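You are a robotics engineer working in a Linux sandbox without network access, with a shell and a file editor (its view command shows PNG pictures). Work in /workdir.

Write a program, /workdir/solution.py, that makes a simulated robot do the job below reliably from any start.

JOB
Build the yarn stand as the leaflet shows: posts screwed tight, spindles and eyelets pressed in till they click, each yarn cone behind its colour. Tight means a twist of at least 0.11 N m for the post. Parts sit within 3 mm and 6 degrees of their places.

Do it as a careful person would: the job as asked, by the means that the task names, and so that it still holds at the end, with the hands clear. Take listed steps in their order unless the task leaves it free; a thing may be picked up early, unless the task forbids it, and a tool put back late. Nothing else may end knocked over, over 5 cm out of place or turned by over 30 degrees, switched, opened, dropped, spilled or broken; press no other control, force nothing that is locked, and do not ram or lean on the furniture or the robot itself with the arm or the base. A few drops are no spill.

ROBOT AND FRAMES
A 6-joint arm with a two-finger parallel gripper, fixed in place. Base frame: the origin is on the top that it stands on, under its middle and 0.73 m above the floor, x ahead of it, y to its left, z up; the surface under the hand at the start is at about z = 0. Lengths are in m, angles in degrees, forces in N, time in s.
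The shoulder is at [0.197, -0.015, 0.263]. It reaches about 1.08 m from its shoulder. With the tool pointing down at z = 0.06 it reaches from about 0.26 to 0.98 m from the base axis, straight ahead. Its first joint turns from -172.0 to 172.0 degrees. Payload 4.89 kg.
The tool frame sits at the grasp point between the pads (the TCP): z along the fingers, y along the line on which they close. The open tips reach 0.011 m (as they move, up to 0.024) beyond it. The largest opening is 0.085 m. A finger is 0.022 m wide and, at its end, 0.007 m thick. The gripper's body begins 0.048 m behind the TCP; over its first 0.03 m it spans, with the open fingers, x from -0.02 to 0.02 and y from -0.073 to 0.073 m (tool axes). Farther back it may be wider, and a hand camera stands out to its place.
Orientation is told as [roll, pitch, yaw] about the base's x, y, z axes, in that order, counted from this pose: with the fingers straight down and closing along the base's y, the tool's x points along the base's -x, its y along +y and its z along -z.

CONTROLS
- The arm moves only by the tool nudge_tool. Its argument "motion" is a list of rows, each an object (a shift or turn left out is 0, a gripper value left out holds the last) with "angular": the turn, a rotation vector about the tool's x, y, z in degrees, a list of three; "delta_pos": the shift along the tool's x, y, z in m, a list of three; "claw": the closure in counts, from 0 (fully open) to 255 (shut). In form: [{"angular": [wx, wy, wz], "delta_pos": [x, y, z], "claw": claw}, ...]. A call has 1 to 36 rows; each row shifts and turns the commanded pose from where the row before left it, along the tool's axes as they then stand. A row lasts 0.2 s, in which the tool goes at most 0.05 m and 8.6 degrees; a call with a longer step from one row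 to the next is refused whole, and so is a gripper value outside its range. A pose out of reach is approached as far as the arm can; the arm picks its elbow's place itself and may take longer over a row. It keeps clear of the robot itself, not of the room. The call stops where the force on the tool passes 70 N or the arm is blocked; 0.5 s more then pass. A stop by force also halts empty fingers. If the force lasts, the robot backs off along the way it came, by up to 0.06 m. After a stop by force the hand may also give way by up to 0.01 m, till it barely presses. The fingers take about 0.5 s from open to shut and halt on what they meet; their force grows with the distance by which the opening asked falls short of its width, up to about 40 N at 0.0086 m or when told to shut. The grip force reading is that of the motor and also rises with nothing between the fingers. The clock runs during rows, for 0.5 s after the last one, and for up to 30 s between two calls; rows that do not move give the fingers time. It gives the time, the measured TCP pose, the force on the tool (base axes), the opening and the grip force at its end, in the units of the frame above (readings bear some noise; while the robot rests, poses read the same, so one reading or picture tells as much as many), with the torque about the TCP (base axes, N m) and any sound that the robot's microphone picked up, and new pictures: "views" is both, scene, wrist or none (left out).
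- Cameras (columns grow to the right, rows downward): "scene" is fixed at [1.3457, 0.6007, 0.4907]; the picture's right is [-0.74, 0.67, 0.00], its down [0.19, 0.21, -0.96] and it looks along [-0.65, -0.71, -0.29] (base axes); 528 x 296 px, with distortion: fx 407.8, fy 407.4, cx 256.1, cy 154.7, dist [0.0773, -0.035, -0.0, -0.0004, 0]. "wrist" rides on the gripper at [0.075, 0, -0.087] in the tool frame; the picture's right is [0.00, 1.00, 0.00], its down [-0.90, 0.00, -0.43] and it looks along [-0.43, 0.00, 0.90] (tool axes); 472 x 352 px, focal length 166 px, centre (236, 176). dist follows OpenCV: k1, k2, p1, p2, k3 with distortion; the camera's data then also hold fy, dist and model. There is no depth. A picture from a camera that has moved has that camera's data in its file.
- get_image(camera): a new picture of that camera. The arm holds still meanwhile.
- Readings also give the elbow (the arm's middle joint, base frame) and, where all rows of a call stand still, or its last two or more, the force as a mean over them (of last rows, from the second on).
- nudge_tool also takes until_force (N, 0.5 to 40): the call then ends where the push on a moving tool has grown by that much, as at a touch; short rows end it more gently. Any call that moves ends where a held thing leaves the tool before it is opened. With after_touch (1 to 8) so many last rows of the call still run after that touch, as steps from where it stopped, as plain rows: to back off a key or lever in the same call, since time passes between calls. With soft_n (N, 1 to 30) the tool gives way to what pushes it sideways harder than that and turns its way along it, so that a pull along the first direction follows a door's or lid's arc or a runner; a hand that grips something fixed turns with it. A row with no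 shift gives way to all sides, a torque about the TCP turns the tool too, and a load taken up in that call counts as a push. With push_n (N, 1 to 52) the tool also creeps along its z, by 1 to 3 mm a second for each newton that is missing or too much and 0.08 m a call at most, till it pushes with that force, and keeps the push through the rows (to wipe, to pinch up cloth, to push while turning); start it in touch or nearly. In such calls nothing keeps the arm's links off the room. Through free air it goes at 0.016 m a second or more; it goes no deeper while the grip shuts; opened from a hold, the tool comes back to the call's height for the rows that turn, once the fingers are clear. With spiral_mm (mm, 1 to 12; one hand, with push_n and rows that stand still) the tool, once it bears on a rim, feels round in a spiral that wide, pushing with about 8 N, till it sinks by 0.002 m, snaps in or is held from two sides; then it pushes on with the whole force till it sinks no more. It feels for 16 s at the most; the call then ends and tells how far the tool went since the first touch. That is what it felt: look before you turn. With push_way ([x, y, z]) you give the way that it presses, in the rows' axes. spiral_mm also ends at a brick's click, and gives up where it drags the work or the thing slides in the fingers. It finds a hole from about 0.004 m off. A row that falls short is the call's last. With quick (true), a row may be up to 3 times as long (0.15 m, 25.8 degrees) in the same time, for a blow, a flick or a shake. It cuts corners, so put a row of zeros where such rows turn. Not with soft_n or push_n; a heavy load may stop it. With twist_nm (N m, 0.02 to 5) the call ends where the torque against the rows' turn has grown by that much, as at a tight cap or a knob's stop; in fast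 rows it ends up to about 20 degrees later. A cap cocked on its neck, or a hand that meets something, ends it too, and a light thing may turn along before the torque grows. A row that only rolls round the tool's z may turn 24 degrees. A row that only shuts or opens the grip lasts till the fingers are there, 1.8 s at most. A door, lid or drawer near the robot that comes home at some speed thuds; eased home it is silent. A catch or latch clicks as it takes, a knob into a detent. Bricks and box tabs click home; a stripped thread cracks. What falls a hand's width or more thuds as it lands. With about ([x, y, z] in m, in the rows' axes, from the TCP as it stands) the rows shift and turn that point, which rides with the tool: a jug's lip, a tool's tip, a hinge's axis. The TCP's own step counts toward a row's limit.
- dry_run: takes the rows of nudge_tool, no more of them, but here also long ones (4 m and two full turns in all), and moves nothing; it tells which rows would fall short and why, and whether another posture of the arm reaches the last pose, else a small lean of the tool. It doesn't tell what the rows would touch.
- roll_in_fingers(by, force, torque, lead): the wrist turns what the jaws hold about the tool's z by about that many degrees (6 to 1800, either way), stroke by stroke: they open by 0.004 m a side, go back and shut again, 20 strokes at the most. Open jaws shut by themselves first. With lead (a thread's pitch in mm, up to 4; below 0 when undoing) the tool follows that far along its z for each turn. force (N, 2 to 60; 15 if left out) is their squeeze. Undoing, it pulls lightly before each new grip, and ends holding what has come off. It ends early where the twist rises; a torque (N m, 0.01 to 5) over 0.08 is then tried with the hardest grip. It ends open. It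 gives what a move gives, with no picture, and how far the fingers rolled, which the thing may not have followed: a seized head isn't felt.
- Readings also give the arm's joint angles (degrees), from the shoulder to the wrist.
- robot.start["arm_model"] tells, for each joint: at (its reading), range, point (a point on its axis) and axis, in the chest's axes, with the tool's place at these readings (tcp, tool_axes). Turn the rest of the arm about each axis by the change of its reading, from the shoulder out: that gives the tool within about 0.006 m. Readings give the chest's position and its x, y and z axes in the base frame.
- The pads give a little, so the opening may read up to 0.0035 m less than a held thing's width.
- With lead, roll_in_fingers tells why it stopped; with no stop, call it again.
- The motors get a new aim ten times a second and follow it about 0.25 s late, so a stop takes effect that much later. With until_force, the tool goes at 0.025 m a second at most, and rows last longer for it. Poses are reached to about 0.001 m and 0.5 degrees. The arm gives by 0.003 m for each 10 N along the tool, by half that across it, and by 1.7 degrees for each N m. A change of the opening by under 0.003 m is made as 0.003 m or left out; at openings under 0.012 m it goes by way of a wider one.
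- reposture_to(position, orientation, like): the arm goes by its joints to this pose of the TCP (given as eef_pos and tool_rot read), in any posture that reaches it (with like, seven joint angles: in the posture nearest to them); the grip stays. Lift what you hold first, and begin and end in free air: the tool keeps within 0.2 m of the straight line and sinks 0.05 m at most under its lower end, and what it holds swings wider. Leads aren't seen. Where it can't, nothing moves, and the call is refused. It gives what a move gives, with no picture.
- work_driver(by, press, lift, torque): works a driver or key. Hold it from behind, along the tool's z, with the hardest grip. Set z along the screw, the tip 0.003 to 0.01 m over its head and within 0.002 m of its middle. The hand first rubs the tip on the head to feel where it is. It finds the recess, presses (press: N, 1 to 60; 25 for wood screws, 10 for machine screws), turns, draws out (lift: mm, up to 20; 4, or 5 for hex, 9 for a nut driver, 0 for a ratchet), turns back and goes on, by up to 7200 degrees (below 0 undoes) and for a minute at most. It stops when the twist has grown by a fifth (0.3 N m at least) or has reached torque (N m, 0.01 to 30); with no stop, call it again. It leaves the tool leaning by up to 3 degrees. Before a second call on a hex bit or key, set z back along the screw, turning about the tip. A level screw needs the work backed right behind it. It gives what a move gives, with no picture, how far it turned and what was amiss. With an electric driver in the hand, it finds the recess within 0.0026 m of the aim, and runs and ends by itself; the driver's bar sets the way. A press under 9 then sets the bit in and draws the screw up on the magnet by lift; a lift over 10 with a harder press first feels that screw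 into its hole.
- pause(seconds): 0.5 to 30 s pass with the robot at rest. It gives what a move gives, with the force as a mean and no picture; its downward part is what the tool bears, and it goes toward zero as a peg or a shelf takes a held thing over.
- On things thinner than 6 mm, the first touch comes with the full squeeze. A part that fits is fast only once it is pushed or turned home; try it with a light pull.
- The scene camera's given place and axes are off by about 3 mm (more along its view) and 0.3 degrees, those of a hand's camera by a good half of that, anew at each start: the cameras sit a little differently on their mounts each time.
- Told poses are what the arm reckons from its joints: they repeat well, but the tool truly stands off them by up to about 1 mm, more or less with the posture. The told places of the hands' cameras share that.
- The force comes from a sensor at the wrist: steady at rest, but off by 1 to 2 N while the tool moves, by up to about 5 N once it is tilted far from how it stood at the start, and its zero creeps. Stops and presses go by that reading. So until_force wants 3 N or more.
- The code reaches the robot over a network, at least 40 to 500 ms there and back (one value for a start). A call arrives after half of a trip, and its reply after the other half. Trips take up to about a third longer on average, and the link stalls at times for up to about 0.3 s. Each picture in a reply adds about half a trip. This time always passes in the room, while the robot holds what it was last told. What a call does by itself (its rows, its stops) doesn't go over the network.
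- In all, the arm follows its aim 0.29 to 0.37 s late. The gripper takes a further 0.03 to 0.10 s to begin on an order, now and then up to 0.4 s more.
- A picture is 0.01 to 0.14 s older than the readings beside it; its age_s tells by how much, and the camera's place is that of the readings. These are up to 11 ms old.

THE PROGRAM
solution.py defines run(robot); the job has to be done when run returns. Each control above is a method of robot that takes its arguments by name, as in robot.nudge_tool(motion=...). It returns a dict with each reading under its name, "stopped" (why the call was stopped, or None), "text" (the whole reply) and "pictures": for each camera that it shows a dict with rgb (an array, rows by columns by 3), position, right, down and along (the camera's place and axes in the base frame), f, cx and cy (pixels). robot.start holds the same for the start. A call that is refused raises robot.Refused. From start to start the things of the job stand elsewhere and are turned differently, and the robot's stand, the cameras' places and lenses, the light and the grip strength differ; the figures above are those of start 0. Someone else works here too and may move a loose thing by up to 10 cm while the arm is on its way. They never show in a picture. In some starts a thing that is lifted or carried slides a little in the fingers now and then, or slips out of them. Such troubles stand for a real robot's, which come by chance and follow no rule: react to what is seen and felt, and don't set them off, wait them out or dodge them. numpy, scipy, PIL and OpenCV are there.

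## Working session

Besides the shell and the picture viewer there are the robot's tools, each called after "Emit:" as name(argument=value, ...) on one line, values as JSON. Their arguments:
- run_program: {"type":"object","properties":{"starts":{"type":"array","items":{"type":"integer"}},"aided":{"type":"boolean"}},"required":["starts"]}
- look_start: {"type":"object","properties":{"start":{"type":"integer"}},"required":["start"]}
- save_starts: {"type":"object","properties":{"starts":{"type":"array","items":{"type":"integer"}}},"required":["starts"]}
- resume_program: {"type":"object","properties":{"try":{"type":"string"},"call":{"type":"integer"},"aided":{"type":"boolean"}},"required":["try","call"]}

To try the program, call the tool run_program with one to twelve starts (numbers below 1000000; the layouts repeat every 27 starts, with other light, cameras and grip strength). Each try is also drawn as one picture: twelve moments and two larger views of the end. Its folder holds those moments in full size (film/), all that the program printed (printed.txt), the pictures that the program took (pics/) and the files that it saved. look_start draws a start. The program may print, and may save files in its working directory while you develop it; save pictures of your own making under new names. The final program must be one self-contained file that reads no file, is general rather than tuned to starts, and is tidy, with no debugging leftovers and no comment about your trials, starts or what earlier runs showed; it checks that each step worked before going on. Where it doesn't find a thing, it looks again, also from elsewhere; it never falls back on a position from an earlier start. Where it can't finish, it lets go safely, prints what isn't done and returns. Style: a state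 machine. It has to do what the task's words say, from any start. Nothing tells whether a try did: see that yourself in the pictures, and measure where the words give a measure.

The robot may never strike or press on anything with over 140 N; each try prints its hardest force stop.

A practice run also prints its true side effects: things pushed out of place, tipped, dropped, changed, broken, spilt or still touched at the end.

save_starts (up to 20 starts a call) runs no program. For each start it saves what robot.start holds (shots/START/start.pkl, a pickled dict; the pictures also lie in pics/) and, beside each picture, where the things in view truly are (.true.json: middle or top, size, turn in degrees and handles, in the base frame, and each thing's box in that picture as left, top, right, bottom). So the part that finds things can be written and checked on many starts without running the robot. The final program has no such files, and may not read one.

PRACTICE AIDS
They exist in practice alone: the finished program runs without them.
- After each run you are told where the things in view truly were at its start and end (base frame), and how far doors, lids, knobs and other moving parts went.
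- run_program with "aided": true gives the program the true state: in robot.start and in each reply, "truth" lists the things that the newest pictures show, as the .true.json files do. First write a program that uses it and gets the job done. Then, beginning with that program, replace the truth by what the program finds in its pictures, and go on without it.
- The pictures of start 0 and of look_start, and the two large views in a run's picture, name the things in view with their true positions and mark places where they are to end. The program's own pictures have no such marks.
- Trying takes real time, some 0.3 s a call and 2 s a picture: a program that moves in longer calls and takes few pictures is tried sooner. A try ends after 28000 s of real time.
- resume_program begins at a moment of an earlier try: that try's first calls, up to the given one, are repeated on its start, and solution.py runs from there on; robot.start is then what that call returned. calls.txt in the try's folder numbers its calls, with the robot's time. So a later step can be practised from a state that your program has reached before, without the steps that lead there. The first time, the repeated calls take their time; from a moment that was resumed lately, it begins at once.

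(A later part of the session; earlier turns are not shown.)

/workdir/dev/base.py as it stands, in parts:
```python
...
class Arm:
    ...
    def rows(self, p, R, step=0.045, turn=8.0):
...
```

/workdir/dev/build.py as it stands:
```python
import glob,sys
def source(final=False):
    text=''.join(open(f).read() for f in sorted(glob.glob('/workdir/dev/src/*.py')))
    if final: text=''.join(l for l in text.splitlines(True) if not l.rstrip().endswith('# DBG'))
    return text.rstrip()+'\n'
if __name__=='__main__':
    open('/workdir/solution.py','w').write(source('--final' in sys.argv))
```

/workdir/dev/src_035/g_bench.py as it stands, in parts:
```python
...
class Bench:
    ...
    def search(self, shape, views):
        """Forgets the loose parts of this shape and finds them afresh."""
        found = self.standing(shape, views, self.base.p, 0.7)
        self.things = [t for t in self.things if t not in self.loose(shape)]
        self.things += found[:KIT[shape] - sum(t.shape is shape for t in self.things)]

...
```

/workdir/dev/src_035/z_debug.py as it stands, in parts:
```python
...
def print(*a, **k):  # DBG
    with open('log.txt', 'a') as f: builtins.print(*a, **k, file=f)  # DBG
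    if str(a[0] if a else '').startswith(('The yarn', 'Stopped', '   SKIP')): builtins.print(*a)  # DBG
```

Emit:
run_program(starts=[88,89,81,92,95,96,97,101,102,103,104,86])

```text
start 88: the program ran to its end; ended at 1081 s after 668 calls; force stops 0; side effects: none; picture: runs/035_start88/film.png
truly, at the start (base frame, m): cone holder middle [0.449, -0.078, 0.019], turned 11.0 degrees; yarn cone middle [0.915, -0.342, 0.051], turned 180.0 degrees; cone holder middle [0.236, -0.261, 0.027], turned 120.0 degrees; yarn cone middle [0.83, -0.242, 0.051], turned 180.0 degrees; cone holder middle [0.285, -0.443, 0.024], turned 154.0 degrees; yarn cone middle [0.83, -0.342, 0.051], turned 180.0 degrees; cone holder middle [0.154, -0.292, 0.019], turned -177.0 degrees; yarn cone middle [0.915, -0.242, 0.051], turned 180.0 degrees; guide bar middle [0.585, -0.157, 0.015], turned 180.0 degrees; post middle [0.74, -0.387, 0.095], turned 180.0 degrees; post middle [0.67, -0.387, 0.095], turned 180.0 degrees; cone spindle middle [0.345, -0.172, 0.057], turned 180.0 degrees; cone spindle middle [0.345, -0.242, 0.057], turned 180.0 degrees; cone spindle middle [0.285, -0.172, 0.057], turned 180.0 degrees; cone spindle middle [0.285, -0.242, 0.057], turned 180.0 degrees; eyelet middle [0.935, -0.16, 0.02], turned -180.0 degrees
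truly, at the end (base frame, m): cone holder middle [0.697, -0.28, 0.049], turned -28.0 degrees; yarn cone middle [0.696, -0.279, 0.081], turned -150.0 degrees; cone holder middle [0.627, -0.279, 0.049], turned 170.0 degrees; yarn cone middle [0.627, -0.278, 0.081], turned 150.0 degrees; cone holder middle [0.487, -0.279, 0.049], turned 16.0 degrees; yarn cone middle [0.558, -0.279, 0.081], turned 170.0 degrees; cone holder middle [0.557, -0.28, 0.049], turned -127.0 degrees; yarn cone middle [0.488, -0.279, 0.081], turned -150.0 degrees; guide bar middle [0.592, -0.28, 0.177], turned 180.0 degrees; post middle [0.424, -0.28, 0.105], turned -180.0 degrees; post middle [0.76, -0.28, 0.105], turned -162.0 degrees; eyelet middle [0.487, -0.28, 0.185], turned 158.0 degrees; eyelet middle [0.557, -0.28, 0.185], turned 180.0 degrees; eyelet middle [0.627, -0.28, 0.185], turned 180.0 degrees; eyelet middle [0.697, -0.28, 0.185], turned 158.0 degrees; stand base middle [0.592, -0.268, 0.019], turned 180.0 degrees
The yarn stand is built.

start 89: the program ran to its end; ended at 835 s after 649 calls; force stops 0; side effects: none; picture: runs/035_start89/film.png
truly, at the start (base frame, m): cone holder middle [0.409, -0.437, 0.027], turned 19.0 degrees; yarn cone middle [0.915, -0.392, 0.051], turned -180.0 degrees; cone holder middle [0.391, -0.082, 0.019], turned -99.0 degrees; yarn cone middle [0.83, -0.292, 0.051], turned -180.0 degrees; cone holder middle [0.327, -0.535, 0.019], turned -81.0 degrees; yarn cone middle [0.83, -0.392, 0.051], turned -180.0 degrees; cone holder middle [0.502, -0.438, 0.027], turned 47.0 degrees; yarn cone middle [0.915, -0.292, 0.051], turned -180.0 degrees; guide bar middle [0.633, -0.044, 0.007], turned -171.0 degrees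; post middle [0.74, -0.437, 0.095], turned -180.0 degrees; post middle [0.67, -0.437, 0.095], turned -180.0 degrees; cone spindle middle [0.345, -0.222, 0.057], turned -180.0 degrees; cone spindle middle [0.345, -0.292, 0.057], turned -180.0 degrees; cone spindle middle [0.285, -0.222, 0.057], turned -180.0 degrees; cone spindle middle [0.285, -0.292, 0.057], turned -180.0 degrees; eyelet middle [0.935, -0.21, 0.02], turned -180.0 degrees
truly, at the end (base frame, m): cone holder middle [0.485, -0.329, 0.049], turned 19.0 degrees; yarn cone middle [0.696, -0.328, 0.081], turned -170.0 degrees; cone holder middle [0.624, -0.329, 0.049], turned -99.0 degrees; yarn cone middle [0.623, -0.329, 0.081], turned -170.0 degrees; cone holder middle [0.554, -0.33, 0.049], turned -35.0 degrees; yarn cone middle [0.553, -0.329, 0.081], turned 170.0 degrees; cone holder middle [0.695, -0.33, 0.049], turned 43.0 degrees; yarn cone middle [0.484, -0.328, 0.081], turned 120.0 degrees; guide bar middle [0.589, -0.329, 0.177], turned -180.0 degrees; post middle [0.422, -0.329, 0.105], turned 166.0 degrees; post middle [0.758, -0.329, 0.105], turned -163.0 degrees; eyelet middle [0.484, -0.329, 0.185], turned 159.0 degrees; eyelet middle [0.554, -0.329, 0.185], turned -180.0 degrees; eyelet middle [0.624, -0.329, 0.185], turned -180.0 degrees; eyelet middle [0.694, -0.329, 0.185], turned -180.0 degrees; stand base middle [0.59, -0.317, 0.019], turned 180.0 degrees
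The yarn stand is built.

start 81: the program ran to its end; ended at 1081 s after 622 calls; force stops 0; side effects: none; picture: runs/035_start81/film.png
truly, at the start (base frame, m): cone holder middle [0.254, -0.407, 0.027], turned -146.0 degrees; yarn cone middle [0.865, -0.392, 0.051], turned -180.0 degrees; cone holder middle [0.058, -0.396, 0.019], turned 51.0 degrees; yarn cone middle [0.78, -0.292, 0.051], turned -180.0 degrees; cone holder middle [0.259, -0.544, 0.019], turned 170.0 degrees; yarn cone middle [0.78, -0.392, 0.051], turned -180.0 degrees; cone holder middle [0.176, -0.277, 0.027], turned 94.0 degrees; yarn cone middle [0.865, -0.292, 0.051], turned -180.0 degrees; guide bar middle [0.535, -0.207, 0.015], turned -180.0 degrees; post middle [0.69, -0.437, 0.095], turned -180.0 degrees; post middle [0.62, -0.437, 0.095], turned -180.0 degrees; cone spindle middle [0.295, -0.222, 0.057], turned -180.0 degrees; cone spindle middle [0.295, -0.292, 0.057], turned -180.0 degrees; cone spindle middle [0.235, -0.222, 0.057], turned -180.0 degrees; cone spindle middle [0.235, -0.292, 0.057], turned -180.0 degrees; eyelet middle [0.885, -0.21, 0.02], turned -180.0 degrees
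truly, at the end (base frame, m): cone holder middle [0.647, -0.329, 0.049], turned -154.0 degrees; yarn cone middle [0.648, -0.33, 0.081], turned -170.0 degrees; yarn cone middle [0.576, -0.329, 0.081], turned -170.0 degrees; yarn cone middle [0.507, -0.33, 0.081], turned 171.0 degrees; yarn cone middle [0.438, -0.329, 0.081], turned 120.0 degrees; guide bar middle [0.543, -0.33, 0.177], turned -180.0 degrees; post middle [0.374, -0.331, 0.105], turned 153.0 degrees; post middle [0.71, -0.329, 0.105], turned -163.0 degrees; eyelet middle [0.438, -0.331, 0.185], turned 155.0 degrees; eyelet middle [0.508, -0.331, 0.185], turned -179.0 degrees; eyelet middle [0.578, -0.33, 0.185], turned -180.0 degrees; eyelet middle [0.648, -0.33, 0.185], turned -179.0 degrees; stand base middle [0.542, -0.318, 0.019], turned -180.0 degrees; parts board middle [0.541, -0.322, 0.011], turned -180.0 degrees; stand leaflet middle [0.54, -0.589, 0.133], turned 180.0 degrees
The yarn stand is built.

start 92: the program ran to its end; ended at 1023 s after 744 calls; force stops 0; side effects: none; picture: runs/035_start92/film.png
truly, at the start (base frame, m): cone holder middle [0.236, -0.484, 0.019], turned 69.0 degrees; yarn cone middle [0.965, -0.342, 0.051], turned -180.0 degrees; cone holder middle [0.221, -0.39, 0.019], turned 153.0 degrees; yarn cone middle [0.88, -0.242, 0.051], turned -180.0 degrees; cone holder middle [0.52, -0.396, 0.027], turned 120.0 degrees; yarn cone middle [0.88, -0.342, 0.051], turned -180.0 degrees; cone holder middle [0.344, -0.309, 0.027], turned -82.0 degrees; yarn cone middle [0.965, -0.242, 0.051], turned -180.0 degrees; guide bar middle [0.443, -0.106, 0.014], turned -173.0 degrees; post middle [0.79, -0.387, 0.095], turned -180.0 degrees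; post middle [0.72, -0.387, 0.095], turned -180.0 degrees; cone spindle middle [0.395, -0.172, 0.057], turned -180.0 degrees; cone spindle middle [0.395, -0.242, 0.057], turned -180.0 degrees; cone spindle middle [0.335, -0.172, 0.057], turned -180.0 degrees; cone spindle middle [0.335, -0.242, 0.057], turned -180.0 degrees; eyelet middle [0.985, -0.16, 0.02], turned -180.0 degrees
truly, at the end (base frame, m): cone holder middle [0.607, -0.28, 0.049], turned 118.0 degrees; yarn cone middle [0.747, -0.281, 0.081], turned -77.0 degrees; cone holder middle [0.676, -0.28, 0.049], turned -154.0 degrees; yarn cone middle [0.675, -0.28, 0.081], turned -170.0 degrees; cone holder middle [0.747, -0.28, 0.049], turned 53.0 degrees; yarn cone middle [0.606, -0.281, 0.081], turned 170.0 degrees; cone holder middle [0.537, -0.28, 0.049], turned -63.0 degrees; yarn cone middle [0.537, -0.281, 0.081], turned 79.0 degrees; guide bar middle [0.641, -0.28, 0.177], turned 180.0 degrees; post middle [0.474, -0.28, 0.105], turned 179.0 degrees; post middle [0.81, -0.28, 0.105], turned -164.0 degrees; eyelet middle [0.536, -0.28, 0.185], turned -180.0 degrees; eyelet middle [0.606, -0.28, 0.185], turned 180.0 degrees; eyelet middle [0.676, -0.28, 0.185], turned -180.0 degrees; eyelet middle [0.746, -0.28, 0.185], turned 180.0 degrees; stand base middle [0.642, -0.268, 0.019], turned 180.0 degrees
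The yarn stand is built.

start 95: the program ran to its end; ended at 1064 s after 664 calls; force stops 0; side effects: none; picture: runs/035_start95/film.png
truly, at the start (base frame, m): cone holder middle [0.312, -0.319, 0.027], turned 11.0 degrees; yarn cone middle [0.965, -0.342, 0.051], turned -180.0 degrees; cone holder middle [0.188, -0.38, 0.019], turned 171.0 degrees; yarn cone middle [0.88, -0.242, 0.051], turned -180.0 degrees; cone holder middle [0.339, -0.492, 0.019], turned -3.0 degrees; yarn cone middle [0.88, -0.342, 0.051], turned -180.0 degrees; cone holder middle [0.379, -0.125, 0.027], turned 165.0 degrees; yarn cone middle [0.965, -0.242, 0.051], turned -180.0 degrees; guide bar middle [0.635, -0.157, 0.015], turned -180.0 degrees; post middle [0.79, -0.387, 0.095], turned -180.0 degrees; post middle [0.72, -0.387, 0.095], turned -180.0 degrees; cone spindle middle [0.395, -0.172, 0.057], turned -180.0 degrees; cone spindle middle [0.395, -0.242, 0.057], turned -180.0 degrees; cone spindle middle [0.335, -0.172, 0.057], turned -180.0 degrees; cone spindle middle [0.335, -0.242, 0.057], turned -180.0 degrees; eyelet middle [0.985, -0.16, 0.02], turned -180.0 degrees
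truly, at the end (base frame, m): cone holder middle [0.536, -0.282, 0.049], turned 41.0 degrees; yarn cone middle [0.748, -0.28, 0.081], turned -158.0 degrees; cone holder middle [0.606, -0.282, 0.049], turned -139.0 degrees; yarn cone middle [0.675, -0.281, 0.081], turned -170.0 degrees; cone holder middle [0.676, -0.282, 0.049], turned 38.0 degrees; yarn cone middle [0.605, -0.282, 0.081], turned 170.0 degrees; cone holder middle [0.746, -0.281, 0.049], turned 155.0 degrees; yarn cone middle [0.536, -0.283, 0.081], turned 80.0 degrees; guide bar middle [0.64, -0.282, 0.177], turned -180.0 degrees; post middle [0.473, -0.282, 0.105], turned 178.0 degrees; post middle [0.809, -0.281, 0.105], turned -164.0 degrees; eyelet middle [0.535, -0.282, 0.185], turned -180.0 degrees; eyelet middle [0.605, -0.282, 0.185], turned -179.0 degrees; eyelet middle [0.675, -0.282, 0.185], turned 180.0 degrees; eyelet middle [0.745, -0.282, 0.185], turned -180.0 degrees; stand base middle [0.641, -0.27, 0.019], turned -180.0 degrees
The yarn stand is built.

start 96: the program ran to its end; ended at 948 s after 717 calls; force stops 0; side effects: none; picture: runs/035_start96/film.png
truly, at the start (base frame, m): cone holder middle [0.376, -0.539, 0.019], turned -95.0 degrees; yarn cone middle [0.965, -0.342, 0.051], turned -180.0 degrees; cone holder middle [0.212, -0.452, 0.019], turned 116.0 degrees; yarn cone middle [0.88, -0.242, 0.051], turned -180.0 degrees; cone holder middle [0.231, -0.347, 0.019], turned 160.0 degrees; yarn cone middle [0.88, -0.342, 0.051], turned -180.0 degrees; cone holder middle [0.562, -0.399, 0.027], turned -114.0 degrees; yarn cone middle [0.965, -0.242, 0.051], turned -180.0 degrees; guide bar middle [0.635, -0.157, 0.015], turned -180.0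 degrees; post middle [0.79, -0.387, 0.095], turned -180.0 degrees; post middle [0.72, -0.387, 0.095], turned -180.0 degrees; cone spindle middle [0.395, -0.172, 0.057], turned -180.0 degrees; cone spindle middle [0.395, -0.242, 0.057], turned -180.0 degrees; cone spindle middle [0.335, -0.172, 0.057], turned -180.0 degrees; cone spindle middle [0.335, -0.242, 0.057], turned -180.0 degrees; eyelet middle [0.985, -0.16, 0.02], turned -180.0 degrees
truly, at the end (base frame, m): cone holder middle [0.535, -0.281, 0.049], turned 127.0 degrees; yarn cone middle [0.745, -0.278, 0.081], turned -179.0 degrees; cone holder middle [0.605, -0.281, 0.049], turned 167.0 degrees; yarn cone middle [0.675, -0.28, 0.081], turned -170.0 degrees; cone holder middle [0.675, -0.28, 0.049], turned -140.0 degrees; yarn cone middle [0.605, -0.28, 0.081], turned 171.0 degrees; cone holder middle [0.745, -0.28, 0.049], turned -105.0 degrees; yarn cone middle [0.535, -0.281, 0.081], turned -40.0 degrees; guide bar middle [0.639, -0.281, 0.177], turned -180.0 degrees; post middle [0.472, -0.282, 0.105], turned 178.0 degrees; post middle [0.808, -0.279, 0.105], turned -164.0 degrees; eyelet middle [0.534, -0.281, 0.185], turned -179.0 degrees; eyelet middle [0.604, -0.281, 0.185], turned -180.0 degrees; eyelet middle [0.674, -0.281, 0.185], turned -179.0 degrees; eyelet middle [0.744, -0.28, 0.185], turned -180.0 degrees; stand base middle [0.64, -0.269, 0.019], turned -180.0 degrees
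The yarn stand is built.

start 97: the program ran to its end; ended at 1008 s after 685 calls; force stops 0; side effects: none; picture: runs/035_start97/film.png
truly, at the start (base frame, m): cone holder middle [0.374, -0.538, 0.019], turned 69.0 degrees; yarn cone middle [0.965, -0.342, 0.051], turned -180.0 degrees; cone holder middle [0.196, -0.162, 0.019], turned 98.0 degrees; yarn cone middle [0.88, -0.242, 0.051], turned -180.0 degrees; cone holder middle [0.366, -0.379, 0.027], turned 31.0 degrees; yarn cone middle [0.88, -0.342, 0.051], turned -180.0 degrees; cone holder middle [0.247, -0.359, 0.019], turned -84.0 degrees; yarn cone middle [0.965, -0.242, 0.051], turned -180.0 degrees; guide bar middle [0.635, -0.157, 0.015], turned -180.0 degrees; post middle [0.79, -0.387, 0.095], turned -180.0 degrees; post middle [0.72, -0.387, 0.095], turned -180.0 degrees; cone spindle middle [0.395, -0.172, 0.057], turned -180.0 degrees; cone spindle middle [0.395, -0.242, 0.057], turned -180.0 degrees; cone spindle middle [0.335, -0.172, 0.057], turned -180.0 degrees; cone spindle middle [0.335, -0.242, 0.057], turned -180.0 degrees; eyelet middle [0.985, -0.16, 0.02], turned -180.0 degrees
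truly, at the end (base frame, m): cone holder middle [0.536, -0.28, 0.049], turned -33.0 degrees; yarn cone middle [0.745, -0.279, 0.081], turned -160.0 degrees; cone holder middle [0.606, -0.28, 0.049], turned 38.0 degrees; yarn cone middle [0.675, -0.278, 0.081], turned -170.0 degrees; cone holder middle [0.746, -0.279, 0.049], turned 72.0 degrees; yarn cone middle [0.604, -0.28, 0.081], turned 170.0 degrees; cone holder middle [0.676, -0.279, 0.049], turned -49.0 degrees; yarn cone middle [0.537, -0.279, 0.081], turned 80.0 degrees; guide bar middle [0.641, -0.28, 0.177], turned -180.0 degrees; post middle [0.473, -0.28, 0.105], turned 176.0 degrees; post middle [0.809, -0.279, 0.105], turned -166.0 degrees; eyelet middle [0.536, -0.28, 0.185], turned -180.0 degrees; eyelet middle [0.606, -0.28, 0.185], turned 180.0 degrees; eyelet middle [0.676, -0.28, 0.185], turned -180.0 degrees; eyelet middle [0.746, -0.28, 0.185], turned -180.0 degrees; stand base middle [0.641, -0.268, 0.019], turned -180.0 degrees
The yarn stand is built.

start 101: the program ran to its end; ended at 1104 s after 656 calls; force stops 0; side effects: none; picture: runs/035_start101/film.png
truly, at the start (base frame, m): cone holder middle [0.276, -0.619, 0.019], turned 48.0 degrees; yarn cone middle [0.915, -0.392, 0.051], turned -180.0 degrees; cone holder middle [0.2, -0.345, 0.023], turned 105.0 degrees; yarn cone middle [0.83, -0.292, 0.051], turned -180.0 degrees; cone holder middle [0.279, -0.439, 0.027], turned -170.0 degrees; yarn cone middle [0.83, -0.392, 0.051], turned -180.0 degrees; cone holder middle [0.475, -0.455, 0.027], turned -89.0 degrees; yarn cone middle [0.915, -0.292, 0.051], turned -180.0 degrees; guide bar middle [0.585, -0.207, 0.015], turned -180.0 degrees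; post middle [0.74, -0.437, 0.095], turned -180.0 degrees; post middle [0.67, -0.437, 0.095], turned -180.0 degrees; cone spindle middle [0.345, -0.222, 0.057], turned -180.0 degrees; cone spindle middle [0.345, -0.292, 0.057], turned -180.0 degrees; cone spindle middle [0.285, -0.222, 0.057], turned -180.0 degrees; cone spindle middle [0.285, -0.292, 0.057], turned -180.0 degrees; eyelet middle [0.935, -0.21, 0.02], turned -180.0 degrees
truly, at the end (base frame, m): cone holder middle [0.555, -0.331, 0.049], turned -22.0 degrees; yarn cone middle [0.693, -0.33, 0.081], turned -137.0 degrees; cone holder middle [0.625, -0.331, 0.049], turned 163.0 degrees; yarn cone middle [0.625, -0.33, 0.081], turned 150.0 degrees; cone holder middle [0.485, -0.33, 0.049], turned -141.0 degrees; yarn cone middle [0.556, -0.331, 0.081], turned 170.0 degrees; cone holder middle [0.694, -0.332, 0.049], turned -21.0 degrees; yarn cone middle [0.486, -0.33, 0.081], turned -150.0 degrees; guide bar middle [0.59, -0.331, 0.177], turned 180.0 degrees; post middle [0.422, -0.331, 0.105], turned 169.0 degrees; post middle [0.758, -0.332, 0.105], turned -163.0 degrees; eyelet middle [0.485, -0.331, 0.185], turned 158.0 degrees; eyelet middle [0.555, -0.331, 0.185], turned -180.0 degrees; eyelet middle [0.625, -0.331, 0.185], turned -180.0 degrees; eyelet middle [0.695, -0.332, 0.185], turned -180.0 degrees; stand base middle [0.59, -0.319, 0.019], turned 180.0 degrees
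The yarn stand is built.

start 102: the program ran to its end; ended at 939 s after 670 calls; force stops 0; side effects: none; picture: runs/035_start102/film.png
truly, at the start (base frame, m): cone holder middle [0.375, -0.059, 0.019], turned -43.0 degrees; yarn cone middle [0.865, -0.342, 0.051], turned -180.0 degrees; cone holder middle [0.116, -0.406, 0.019], turned -63.0 degrees; yarn cone middle [0.78, -0.242, 0.051], turned -180.0 degrees; cone holder middle [0.372, -0.168, 0.027], turned 132.0 degrees; yarn cone middle [0.78, -0.342, 0.051], turned -180.0 degrees; cone holder middle [0.171, -0.229, 0.027], turned -101.0 degrees; yarn cone middle [0.865, -0.242, 0.051], turned -180.0 degrees; guide bar middle [0.642, -0.007, 0.007], turned -166.0 degrees; post middle [0.69, -0.387, 0.095], turned -180.0 degrees; post middle [0.62, -0.387, 0.095], turned -180.0 degrees; cone spindle middle [0.295, -0.172, 0.057], turned -180.0 degrees; cone spindle middle [0.295, -0.242, 0.057], turned -180.0 degrees; cone spindle middle [0.235, -0.172, 0.057], turned -180.0 degrees; cone spindle middle [0.235, -0.242, 0.057], turned -180.0 degrees; eyelet middle [0.885, -0.16, 0.02], turned -180.0 degrees
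truly, at the end (base frame, m): yarn cone middle [0.643, -0.281, 0.081], turned -175.0 degrees; cone holder middle [0.505, -0.282, 0.049], turned -23.0 degrees; yarn cone middle [0.575, -0.281, 0.081], turned -33.0 degrees; cone holder middle [0.644, -0.281, 0.049], turned 175.0 degrees; yarn cone middle [0.504, -0.282, 0.081], turned 170.0 degrees; cone holder middle [0.575, -0.281, 0.049], turned -63.0 degrees; yarn cone middle [0.435, -0.28, 0.081], turned 120.0 degrees; guide bar middle [0.54, -0.282, 0.177], turned -180.0 degrees; post middle [0.372, -0.282, 0.105], turned 164.0 degrees; post middle [0.708, -0.281, 0.105], turned -163.0 degrees; eyelet middle [0.435, -0.283, 0.185], turned 155.0 degrees; eyelet middle [0.505, -0.282, 0.185], turned -180.0 degrees; eyelet middle [0.575, -0.282, 0.185], turned 180.0 degrees; eyelet middle [0.645, -0.282, 0.185], turned -180.0 degrees; stand base middle [0.54, -0.27, 0.019], turned -180.0 degrees; parts board middle [0.54, -0.272, 0.011], turned -180.0 degrees
The yarn stand is built.

start 103: the program ran to its end; ended at 1013 s after 622 calls; force stops 0; side effects: none; picture: runs/035_start103/film.png
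truly, at the start (base frame, m): cone holder middle [0.518, -0.399, 0.027], turned -89.0 degrees; yarn cone middle [0.965, -0.342, 0.051], turned 180.0 degrees; cone holder middle [0.408, -0.034, 0.019], turned 89.0 degrees; yarn cone middle [0.88, -0.242, 0.051], turned 180.0 degrees; cone holder middle [0.18, -0.344, 0.019], turned 92.0 degrees; yarn cone middle [0.88, -0.342, 0.051], turned 180.0 degrees; cone holder middle [0.346, -0.523, 0.019], turned -81.0 degrees; yarn cone middle [0.965, -0.242, 0.051], turned 180.0 degrees; guide bar middle [0.635, -0.157, 0.015], turned 180.0 degrees; post middle [0.79, -0.387, 0.095], turned 180.0 degrees; post middle [0.72, -0.387, 0.095], turned 180.0 degrees; cone spindle middle [0.395, -0.172, 0.057], turned 180.0 degrees; cone spindle middle [0.395, -0.242, 0.057], turned 180.0 degrees; cone spindle middle [0.335, -0.172, 0.057], turned 180.0 degrees; cone spindle middle [0.335, -0.242, 0.057], turned 180.0 degrees; eyelet middle [0.985, -0.16, 0.02], turned 180.0 degrees
truly, at the end (base frame, m): cone holder middle [0.745, -0.281, 0.049], turned -89.0 degrees; yarn cone middle [0.744, -0.281, 0.081], turned -160.0 degrees; cone holder middle [0.536, -0.281, 0.049], turned -22.0 degrees; yarn cone middle [0.676, -0.281, 0.081], turned -170.0 degrees; cone holder middle [0.606, -0.281, 0.049], turned 130.0 degrees; yarn cone middle [0.605, -0.281, 0.081], turned 170.0 degrees; cone holder middle [0.676, -0.281, 0.049], turned -59.0 degrees; yarn cone middle [0.536, -0.282, 0.081], turned 80.0 degrees; guide bar middle [0.641, -0.282, 0.177], turned -180.0 degrees; post middle [0.473, -0.281, 0.105], turned 174.0 degrees; post middle [0.809, -0.281, 0.105], turned -165.0 degrees; eyelet middle [0.536, -0.282,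 0.185], turned 180.0 degrees; eyelet middle [0.606, -0.282, 0.185], turned 180.0 degrees; eyelet middle [0.676, -0.282, 0.185], turned 180.0 degrees; eyelet middle [0.746, -0.281, 0.185], turned -180.0 degrees; stand base middle [0.641, -0.269, 0.019], turned -180.0 degrees
The yarn stand is built.

start 104: the program ran to its end; ended at 968 s after 745 calls; force stops 0; side effects: none; picture: runs/035_start104/film.png
truly, at the start (base frame, m): cone holder middle [0.23, -0.561, 0.019], turned -29.0 degrees; yarn cone middle [0.815, -0.392, 0.051], turned -180.0 degrees; cone holder middle [0.396, -0.43, 0.027], turned -124.0 degrees; yarn cone middle [0.73, -0.292, 0.051], turned -180.0 degrees; cone holder middle [0.169, -0.421, 0.027], turned -80.0 degrees; yarn cone middle [0.73, -0.392, 0.051], turned -180.0 degrees; cone holder middle [0.213, -0.643, 0.019], turned -171.0 degrees; yarn cone middle [0.815, -0.292, 0.051], turned -180.0 degrees; guide bar middle [0.485, -0.207, 0.015], turned -180.0 degrees; post middle [0.64, -0.437, 0.095], turned -180.0 degrees; post middle [0.57, -0.437, 0.095], turned -180.0 degrees; cone spindle middle [0.245, -0.222, 0.057], turned -180.0 degrees; cone spindle middle [0.245, -0.292, 0.057], turned -180.0 degrees; cone spindle middle [0.185, -0.222, 0.057], turned -180.0 degrees; cone spindle middle [0.185, -0.292, 0.057], turned -180.0 degrees; eyelet middle [0.835, -0.21, 0.02], turned -180.0 degrees
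truly, at the end (base frame, m): cone holder middle [0.525, -0.331, 0.049], turned -3.0 degrees; yarn cone middle [0.594, -0.331, 0.081], turned 180.0 degrees; cone holder middle [0.595, -0.331, 0.049], turned -151.0 degrees; yarn cone middle [0.524, -0.331, 0.081], turned -170.0 degrees; cone holder middle [0.386, -0.331, 0.049], turned -40.0 degrees; yarn cone middle [0.455, -0.331, 0.081], turned 170.0 degrees; cone holder middle [0.456, -0.331, 0.049], turned 159.0 degrees; yarn cone middle [0.386, -0.33, 0.081], turned 120.0 degrees; guide bar middle [0.491, -0.331, 0.177], turned 180.0 degrees; post middle [0.322, -0.33, 0.105], turned 169.0 degrees; post middle [0.658, -0.331, 0.105], turned -162.0 degrees; eyelet middle [0.386, -0.331, 0.185], turned 158.0 degrees; eyelet middle [0.456, -0.331, 0.185], turned 179.0 degrees; eyelet middle [0.526, -0.332, 0.185], turned 180.0 degrees; eyelet middle [0.596, -0.332, 0.185], turned 179.0 degrees; stand base middle [0.491, -0.319, 0.019], turned 180.0 degrees
The yarn stand is built.

start 86: the program ran to its end; ended at 889 s after 625 calls; force stops 0; side effects: none; picture: runs/035_start86/film.png
truly, at the start (base frame, m): cone holder middle [0.29, -0.268, 0.027], turned 78.0 degrees; yarn cone middle [0.965, -0.392, 0.051], turned -180.0 degrees; cone holder middle [0.215, -0.525, 0.019], turned -48.0 degrees; yarn cone middle [0.88, -0.292, 0.051], turned -180.0 degrees; cone holder middle [0.297, -0.543, 0.019], turned 51.0 degrees; yarn cone middle [0.88, -0.392, 0.051], turned -180.0 degrees; cone holder middle [0.314, -0.403, 0.027], turned 111.0 degrees; yarn cone middle [0.965, -0.292, 0.051], turned -180.0 degrees; guide bar middle [0.8, -0.133, 0.012], turned -171.0 degrees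; post middle [0.79, -0.437, 0.095], turned -180.0 degrees; post middle [0.72, -0.437, 0.095], turned -180.0 degrees; cone spindle middle [0.395, -0.222, 0.057], turned -180.0 degrees; cone spindle middle [0.395, -0.292, 0.057], turned -180.0 degrees; cone spindle middle [0.335, -0.222, 0.057], turned -180.0 degrees; cone spindle middle [0.335, -0.292, 0.057], turned -180.0 degrees; eyelet middle [0.985, -0.21, 0.02], turned -180.0 degrees
truly, at the end (base frame, m): cone holder middle [0.535, -0.329, 0.049], turned 108.0 degrees; yarn cone middle [0.743, -0.328, 0.081], turned 140.0 degrees; cone holder middle [0.604, -0.329, 0.049], turned -16.0 degrees; yarn cone middle [0.672, -0.329, 0.081], turned -170.0 degrees; cone holder middle [0.674, -0.329, 0.049], turned 102.0 degrees; yarn cone middle [0.603, -0.329, 0.081], turned 170.0 degrees; cone holder middle [0.744, -0.329, 0.049], turned 160.0 degrees; yarn cone middle [0.536, -0.328, 0.081], turned 60.0 degrees; guide bar middle [0.639, -0.329, 0.177], turned -180.0 degrees; post middle [0.471, -0.33, 0.105], turned 175.0 degrees; post middle [0.807, -0.329, 0.105], turned -165.0 degrees; eyelet middle [0.534, -0.33, 0.185], turned -180.0 degrees; eyelet middle [0.604, -0.329, 0.185], turned -180.0 degrees; eyelet middle [0.674, -0.329, 0.185], turned 180.0 degrees; eyelet middle [0.744, -0.329, 0.185], turned 180.0 degrees; stand base middle [0.639, -0.317, 0.019], turned -180.0 degrees
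The yarn stand is built.
```

```bash
cd /workdir; for d in runs/035_*; do echo "== $d: snaps $(grep -c -E '^   ! .*snap' $d/log.txt) probes $(grep -c 'probe ' $d/log.txt) tamp $(grep -c ' TAMP' $d/log.txt) spot $(grep -c 'spot base' $d/log.txt) minbase $(grep ' base base q' $d/log.txt | awk '{print $5}' | sort -n | head -1) minbar $(grep 'built in guide' $d/log.txt | awk '{print $7}' | sort -n | head -1)"; grep -E "TROUBLE|ERROR|thud|leant|No click|SHOVE|SET_DOWN|LAY_OUT" $d/log.txt | cut -c1-140; grep -B1 "total turn" $d/log.txt | grep -v '^--' | awk '/turned/{t=$0} /total/{print t, $0}' | cut -c1-120; done
```

```text
== runs/035_start101: snaps 8 probes 32 tamp 0 spot 1 minbase q minbar 0.67
   turned 2 z -0.6 [ 0.1  0.  -0.2] [0.   0.01 0.19]     total turn 1424
   turned 2 z -0.5 [ 0.2  0.3 -0.6] [-0.03  0.03  0.17]     total turn 1426
== runs/035_start102: snaps 8 probes 33 tamp 0 spot 1 minbase q minbar 0.75
   turned 2 z -0.9 [-0.1  0.   0.1] [-0.02  0.    0.18]     total turn 1426
   turned 2 z -0.5 [-0.4  0.2 -0.2] [-0.05 -0.04  0.2 ]     total turn 1423
== runs/035_start103: snaps 8 probes 23 tamp 0 spot 1 minbase q minbar 0.69
   turned 2 z -1.2 [-0.3 -0.3 -0.3] [ 0.   -0.01  0.19]     total turn 1426
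   turned 2 z -0.3 [-0.1  0.  -0.3] [-0.01  0.02  0.17]     total turn 1427
== runs/035_start104: snaps 8 probes 43 tamp 0 spot 1 minbase q minbar 0.67
   TROUBLE the guide bar slipped out of the fingers
   turned 2 z 0.3 [-0.2  0.1  0.7] [-0.03 -0.03  0.19]     total turn 1427
   turned 2 z -0.2 [-0.5  0.5  0.3] [-0.1  -0.05  0.18]     total turn 1428
== runs/035_start81: snaps 8 probes 23 tamp 0 spot 1 minbase q minbar 0.77
   turned 2 z -0.8 [ 0.6 -0.4  0.5] [0.05 0.08 0.2 ]     total turn 1426
   turned 2 z -0.6 [ 0.4  0.1 -0.1] [0.01 0.08 0.19]     total turn 1439
== runs/035_start86: snaps 8 probes 24 tamp 0 spot 1 minbase q minbar 0.69
   turned 2 z -1.9 [-0.4  0.4 -0.3] [-0.05 -0.05  0.22]     total turn 1427
   turned 2 z -0.5 [-0.2  0.2  0.1] [-0.04 -0.01  0.2 ]     total turn 1426
== runs/035_start88: snaps 8 probes 34 tamp 0 spot 1 minbase q minbar 0.84
   turned 2 z -0.3 [-0.9  0.4 -0.1] [-0.09 -0.11  0.2 ]     total turn 1427
   turned 2 z -0.5 [-0.5  0.6 -0.4] [-0.08 -0.05  0.18]     total turn 1424
== runs/035_start89: snaps 8 probes 31 tamp 0 spot 1 minbase q minbar 0.69
   turned 2 z -0.4 [0.1 0.2 0.1] [-0.02  0.02  0.2 ]     total turn 1427
   turned 2 z -0.2 [0.4 0.4 0.3] [-0.09  0.05  0.21]     total turn 1430
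== runs/035_start92: snaps 8 probes 52 tamp 0 spot 1 minbase q minbar 0.51
   turned 2 z -0.4 [-0.3 -0.4 -0.1] [ 0.04 -0.03  0.21]     total turn 1422
   turned 2 z -0.0 [ 0.1  0.2 -0.2] [-0.02  0.03  0.18]     total turn 1425
== runs/035_start95: snaps 8 probes 35 tamp 0 spot 1 minbase q minbar 0.69
   turned 2 z -0.4 [-0.1 -0.2  0.9] [0.   0.   0.22]     total turn 1430
   turned 2 z 0.2 [-0.2 -0.2  1. ] [ 0.   -0.01  0.19]     total turn 1425
== runs/035_start96: snaps 8 probes 45 tamp 0 spot 1 minbase q minbar 0.65
   turned 2 z -0.8 [0.4 0.  0.8] [-0.06  0.05  0.21]     total turn 1425
   turned 2 z -0.3 [-0.4 -0.1  0.5] [-0.03 -0.04  0.18]     total turn 1422
== runs/035_start97: snaps 8 probes 25 tamp 0 spot 1 minbase q minbar 0.72
   ! 478.4 thud stopped in row 25: the held thing left the tool; the commanded pose is now the measured one
   TROUBLE the cone holder slipped out of the fingers
   turned 2 z -1.5 [-0.3  0.   0. ] [ 0.   -0.02  0.19]     total turn 1428
   turned 2 z -0.4 [-0.3  0.3  0.1] [-0.04  0.02  0.2 ]     total turn 1425
```

View /workdir/runs/035_start81/film.png

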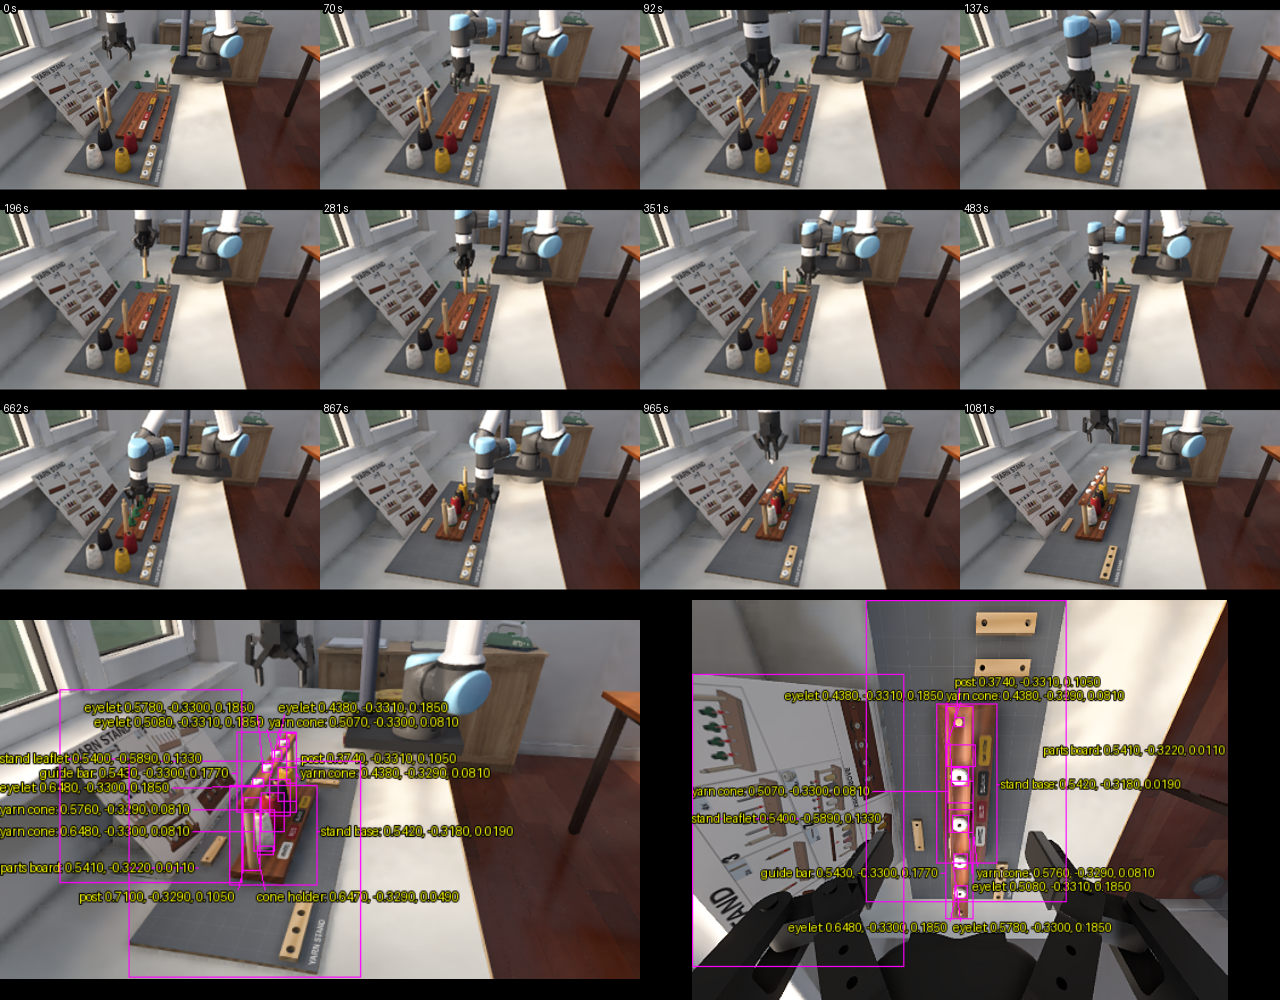

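```bash
cd /workdir; python - <<'E'
import glob,re,collections
for pat in ('runs/033_*','runs/035_*'):
  tot=collections.defaultdict(list)
  for d in sorted(glob.glob(pat)):
    if d[-2:] in ('61','62','85'): continue
    cur=None;n=0;rows=[];last=None
    for l in open(d+'/log.txt'):
        m=re.match(r' *[\d.]+ FIND (.*) at (\S+)',l)
        if m:
            cur=(m[1].split()[-1],m[2]); n=0
        if 'line up' in l: n+=1
        if l.startswith('   probe'): last=l[9:l.index(']')+1]
        if re.match(r' *[\d.]+ (SCREW|PRESS|LOWER)',l):
            tot[cur[0]].append(n)
            if n>2: rows.append(f'{cur[0]}{cur[1]}:{n} {last}')
    if pat[5:8]=='035': print(d[5:],rows)
  print({k:(round(sum(v)/len(v),2),max(v)) for k,v in tot.items()})
E
```

```text
{'post': (1.0, 1), 'spindle': (1.08, 3), 'holder': (1.0, 1), 'cone': (1.0, 1), 'bar': (1.0, 1), 'eyelet': (1.81, 11)}
035_start101 ['eyelet+35:4 [-1.1  0. ]']
035_start102 ['eyelet+35:7 [-0.55  0.95]']
035_start103 []
035_start104 ['eyelet+105:4 [-1.1  0. ]', 'eyelet+35:5 [0.55 0.95]', 'eyelet-35:5 [0.55 0.95]']
035_start81 []
035_start86 []
035_start88 ['eyelet+35:5 [0.55 0.95]', 'eyelet-35:4 [-1.1  0. ]']
035_start89 ['eyelet-35:5 [0.55 0.95]']
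035_start92 ['eyelet-35:13 [-1.65  0.95]', 'eyelet-105:5 [0.55 0.95]']
035_start95 ['eyelet-35:5 [0.55 0.95]', 'eyelet-105:3 [1.1 0. ]']
035_start96 ['eyelet-35:7 [-0.55  0.95]', 'eyelet-105:7 [-0.55  0.95]']
035_start97 []
{'post': (1.0, 1), 'spindle': (1.0, 1), 'holder': (1.0, 1), 'cone': (1.0, 1), 'bar': (1.0, 1), 'eyelet': (2.46, 13)}
```

```bash
cd /workdir; python - <<'E'
import glob,re,collections,numpy as np
np.set_printoptions(precision=2,suppress=True)
def arr(s): return np.array([float(x) for x in s.split()])
for pat in ('runs/030_*','runs/033_*','runs/035_*'):
  M=collections.defaultdict(list);C=collections.defaultdict(list);Bq=collections.defaultdict(list)
  for d in sorted(glob.glob(pat)):
    if d[-2:] in ('61','62','85','58','31'): continue
    cur=None
    for l in open(d+'/log.txt'):
        m=re.match(r' *[\d.]+ FIND (.*) at (\S+)',l)
        if m: cur=(m[1].split()[-1],m[2])
        if not cur or cur[0]!='eyelet': continue
        if l.startswith('   probe'): miss=arr(re.search(r'miss \[(.*?)\]',l)[1])
        if re.match(r' *[\d.]+ PRESS',l): M[cur[1]].append(miss)
        if 'check eyelet' in l: C[cur[1]].append(arr(re.search(r'\[(.*?)\]',l)[1])[:3])
  print(pat)
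  for k in M: print('  ',k,'miss mean',np.mean(M[k],0),'sd',np.std(M[k],0),' check',np.mean(C[k],0),np.std(C[k],0))
E
sed -n '/FIND eyelet at -35/,/PRESS/p' runs/035_start92/log.txt | grep -E "built in|base base|probe|hand eyelet" | cut -c1-130 | head -50
```

```text
runs/030_*
   +105 miss mean [ 0.07 -0.17] sd [0.36 0.3 ]  check [-0.22  0.01  1.81] [0.31 0.18 0.51]
   +35 miss mean [ 0.08 -0.24] sd [0.4  0.38]  check [-0.4  -0.02  1.59] [0.22 0.31 0.35]
   -35 miss mean [-0.1  -0.11] sd [0.47 0.23]  check [-0.27  0.07  1.84] [0.22 0.16 0.48]
   -105 miss mean [0.01 0.06] sd [0.29 0.29]  check [-0.36 -0.1   1.5 ] [0.16 0.25 0.64]
runs/033_*
   +105 miss mean [-0.27  0.11] sd [0.32 0.19]  check [-0.38 -0.2   1.65] [0.24 0.18 0.85]
   +35 miss mean [-0.29 -0.07] sd [0.39 0.29]  check [-0.01  0.06  2.22] [0.42 0.08 0.61]
   -35 miss mean [-0.39 -0.31] sd [0.25 0.54]  check [-0.18  0.19  2.05] [0.35 0.23 0.67]
   -105 miss mean [-0.29 -0.11] sd [0.27 0.43]  check [-0.32  0.13  1.7 ] [0.16 0.24 0.34]
runs/035_*
   +105 miss mean [-0.07 -0.23] sd [0.19 0.31]  check [-0.4  -0.    1.62] [0.15 0.09 0.46]
   +35 miss mean [-0.23 -0.13] sd [0.49 0.33]  check [-0.32  0.01  1.62] [0.19 0.12 0.39]
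   -35 miss mean [-0.02 -0.34] sd [0.63 0.36]  check [-0.25  0.12  1.86] [0.13 0.13 0.38]
   -105 miss mean [ 0.   -0.22] sd [0.47 0.34]  check [-0.27  0.13  1.53] [0.14 0.16 0.43]
   #106 hand eyelet q 0.72 [ 0.13  0.24  0.17  0.   -0.06 -0.  ]  
   #106 base base q 0.74 [-0.4  -0.04  0.    0.    0.   -0.06]  
   #106 built in guide bar q 0.76 [ 0.03 -0.2  -0.06 -0.    0.02 -0.09]  
   #107 hand eyelet q 0.66 [ 0.08  0.24  0.14  0.   -0.01  0.  ]  
   #107 base base q 0.75 [ 0.26  0.25  0.    0.   -0.    0.07]  
   #107 built in guide bar q 0.60 [-0.26  0.01  0.03 -0.    0.   -0.04]  
   probe [0. 0.] height 8.2 miss [-0.24  0.38] [0.3 0.8 0.9]
   probe [0. 0.] height 8.2 miss [-0.24  0.38] [0.2 1.  0.8]
   #108 hand eyelet q 0.65 [ 0.07  0.28  0.13  0.   -0.01 -0.  ]  
   #108 base base q 0.75 [ 0.11 -0.09  0.   -0.    0.    0.  ]  
   #108 built in guide bar q 0.58 [-0.16  0.06  0.04 -0.    0.01 -0.02]  
   probe [0. 0.] height 8.4 miss [0.12 0.52] [0.  1.2 0.7]
   probe [0. 0.] height 8.4 miss [0.12 0.52] [-0.1  1.2  0.8]
   #109 hand eyelet q 0.66 [ 0.07  0.26  0.13  0.   -0.01 -0.  ]  
   #109 base base q 0.75 [ 0.15 -0.01  0.    0.    0.    0.03]  
   #109 built in guide bar q 0.59 [-0.05  0.08  0.01 -0.    0.    0.03]  
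   probe [1.1 0. ] height 9.1 miss [-1.69 -0.16] [-0.3  0.7  0.1]
   probe [1.1 0. ] height 9.1 miss [-1.69 -0.06] [-0.3  0.6  0.6]
   #110 hand eyelet q 0.67 [ 0.05  0.24  0.13  0.   -0.01 -0.  ]  
   #110 base base q 0.73 [ 0.35 -0.16 -0.   -0.   -0.   -0.02]  
   #110 built in guide bar q 0.59 [-0.21 -0.1   0.04 -0.    0.   -0.04]  
   probe [-1.1  0. ] height 8.4 miss [0.57 0.46] [0.1 1.  0.5]
   probe [-1.1  0. ] height 8.3 miss [0.47 0.46] [-0.1  0.9  1. ]
   #111 hand eyelet q 0.67 [ 0.03  0.23  0.13  0.   -0.01  0.  ]  
   #111 base base q 0.73 [0.08 0.02 0.   0.   0.   0.03]  
   #111 built in guide bar q 0.60 [ 0.03 -0.07  0.01 -0.   -0.   -0.03]  
   probe [0.55 0.95] height 8.2 miss [-0.7  -1.02] [-0.5  0.9  0.9]
   probe [0.55 0.95] height 8.2 miss [-0.7  -0.92] [-0.5  1.   0.8]
   #112 hand eyelet q 0.68 [ 0.04  0.22  0.13  0.   -0.01 -0.  ]  
   #112 base base q 0.74 [-0.15  0.06 -0.   -0.   -0.   -0.01]  
   #112 built in guide bar q 0.58 [-0.02 -0.03  0.03 -0.   -0.   -0.02]  
   probe [-0.55 -0.95] height 8.9 miss [0.42 0.94] [-0.3  1.   0.8]
   probe [-0.55 -0.95] height 8.9 miss [0.42 0.88] [-0.2  1.2  0.9]
   #113 hand eyelet q 0.68 [ 0.04  0.23  0.14  0.   -0.01  0.  ]  
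   #113 base base q 0.73 [-0.04  0.22  0.   -0.    0.   -0.  ]  
   #113 built in guide bar q 0.57 [ 0.04 -0.02  0.04 -0.    0.   -0.01]  
   probe [-0.55  0.95] height 7.5 miss [ 0.21 -0.86] [ 0.1  1.5 -0.1]
   probe [-0.55  0.95] height 7.5 miss [ 0.21 -0.76] [-0.1  1.6  0.6]
   #114 hand eyelet q 0.69 [ 0.05  0.25  0.15  0.   -0.01 -0.  ]  
   #114 base base q 0.75 [-0.44  0.34  0.    0.   -0.   -0.05]  
   #114 built in guide bar q 0.60 [ 0.    0.18  0.01 -0.    0.   -0.06]  
   probe [ 0.55 -0.95] height 8.6 miss [-0.93  0.61] [0.  1.  0.3]
   probe [ 0.55 -0.95] height 8.6 miss [-0.93  0.71] [-0.4  1.1  0.3]
   #115 hand eyelet q 0.65 [ 0.05  0.22  0.13  0.   -0.    0.  ]  
   #115 base base q 0.75 [ 0.12 -0.21  0.   -0.    0.    0.08]  
   #115 built in guide bar q 0.58 [ 0.04  0.19  0.01 -0.    0.    0.03]  
   probe [1.65 0.95] height 9.2 miss [-1.87 -1.26] [0.6 0.9 0.6]
   probe [1.65 0.95] height 9.2 miss [-1.97 -1.26] [0.3 0.9 0.8]
   #116 hand eyelet q 0.65 [ 0.06  0.23  0.14  0.   -0.01  0.  ]  
   #116 base base q 0.76 [ 0.03 -0.2  -0.    0.    0.   -0.02]  
```

```bash
cd /workdir; python dev/build.py --final; python -m py_compile solution.py && wc -l solution.py; grep -n -i -E "DBG|debug|pickle|open\(|truth|note\(|start [0-9]|trial|earlier run" solution.py; grep -n "print(" solution.py; sed -n 1,32p solution.py; sed -n '/def leads/,/def prospects/p' solution.py; cp solution.py dev/final_036.py
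```

```text
2645 solution.py
2064:                print(f'Beginning again on the {self.step}: {trouble}.')
2632:            print('The yarn stand is built.')
2634:            print(f'Stopped, because {self.trouble}. Not done:')
2636:                print(f'  {step}')
2638:            print(doubt)
"""Builds the yarn stand: posts, spindles, cone holders, yarn cones, guide bar, eyelets.

Every part is found with the hand camera by fitting a model of its shape to the edges in the
pictures. A state machine takes the parts through find, grasp, carry, fit and check, in the
order of the leaflet. Lengths are in m, angles in degrees, forces in N.
"""
import heapq
from dataclasses import dataclass, replace
from enum import Enum, auto
from functools import cached_property, lru_cache
from itertools import product, zip_longest

import cv2
import numpy as np
from scipy.spatial.distance import cdist
from scipy.spatial.transform import Rotation

X, Y, Z = np.eye(3)


# ---------------------------------------------------------------- geometry

def unit(v):
    v = np.asarray(v, float)
    return v / np.maximum(np.linalg.norm(v, axis=-1, keepdims=True), 1e-12)


def turn(axis, degrees):
    return Rotation.from_rotvec(np.asarray(axis, float) * degrees, degrees=True).as_matrix()


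def swing(a, b):
    def leads(self, shape, colour, views, unsure):
        """The likeliest poses of a part that has strayed; places that were examined before count less."""
        material = colour or MATERIAL[shape]
        leads = [(t.pose, 0.5 * t.quality) for t in unsure if t.colour == colour and 0 in RESTS[shape]]
        for view in views:
            view.leave_out(self.parts(*unsure))
        for view in views:
            leads += [(pose, score * likeness(views, material, pose(inner_points(shape))))
                      for pose, score in find_leads(view, shape, material, self.base.p, 0.6, self.ground())]
        cones = [part for part in self.parts() if part[0] is CONE] + [(BASE, self.base)]
        for tip in self.spindle_tips():
            if shape is CONE and nearest(tip, cones) > 0:
                pose, quality = find_hanging(views, tip, self.screens(*unsure))
                if quality > PLAUSIBLE:
                    leads.append((pose, quality * likeness(views, material, pose(inner_points(shape)))))
        leads = distinct(shape, [
            (pose, score / 2 ** sum(shape.distance(pose.local(place)) < 0.008 for place in self.examined))
            for pose, score in leads if self.has_room(Thing(shape, pose), *unsure)])
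        return [pose for pose, score in leads[:4] if score > 0.04]

    def prospects(self, shape, colour, first, lost):
```

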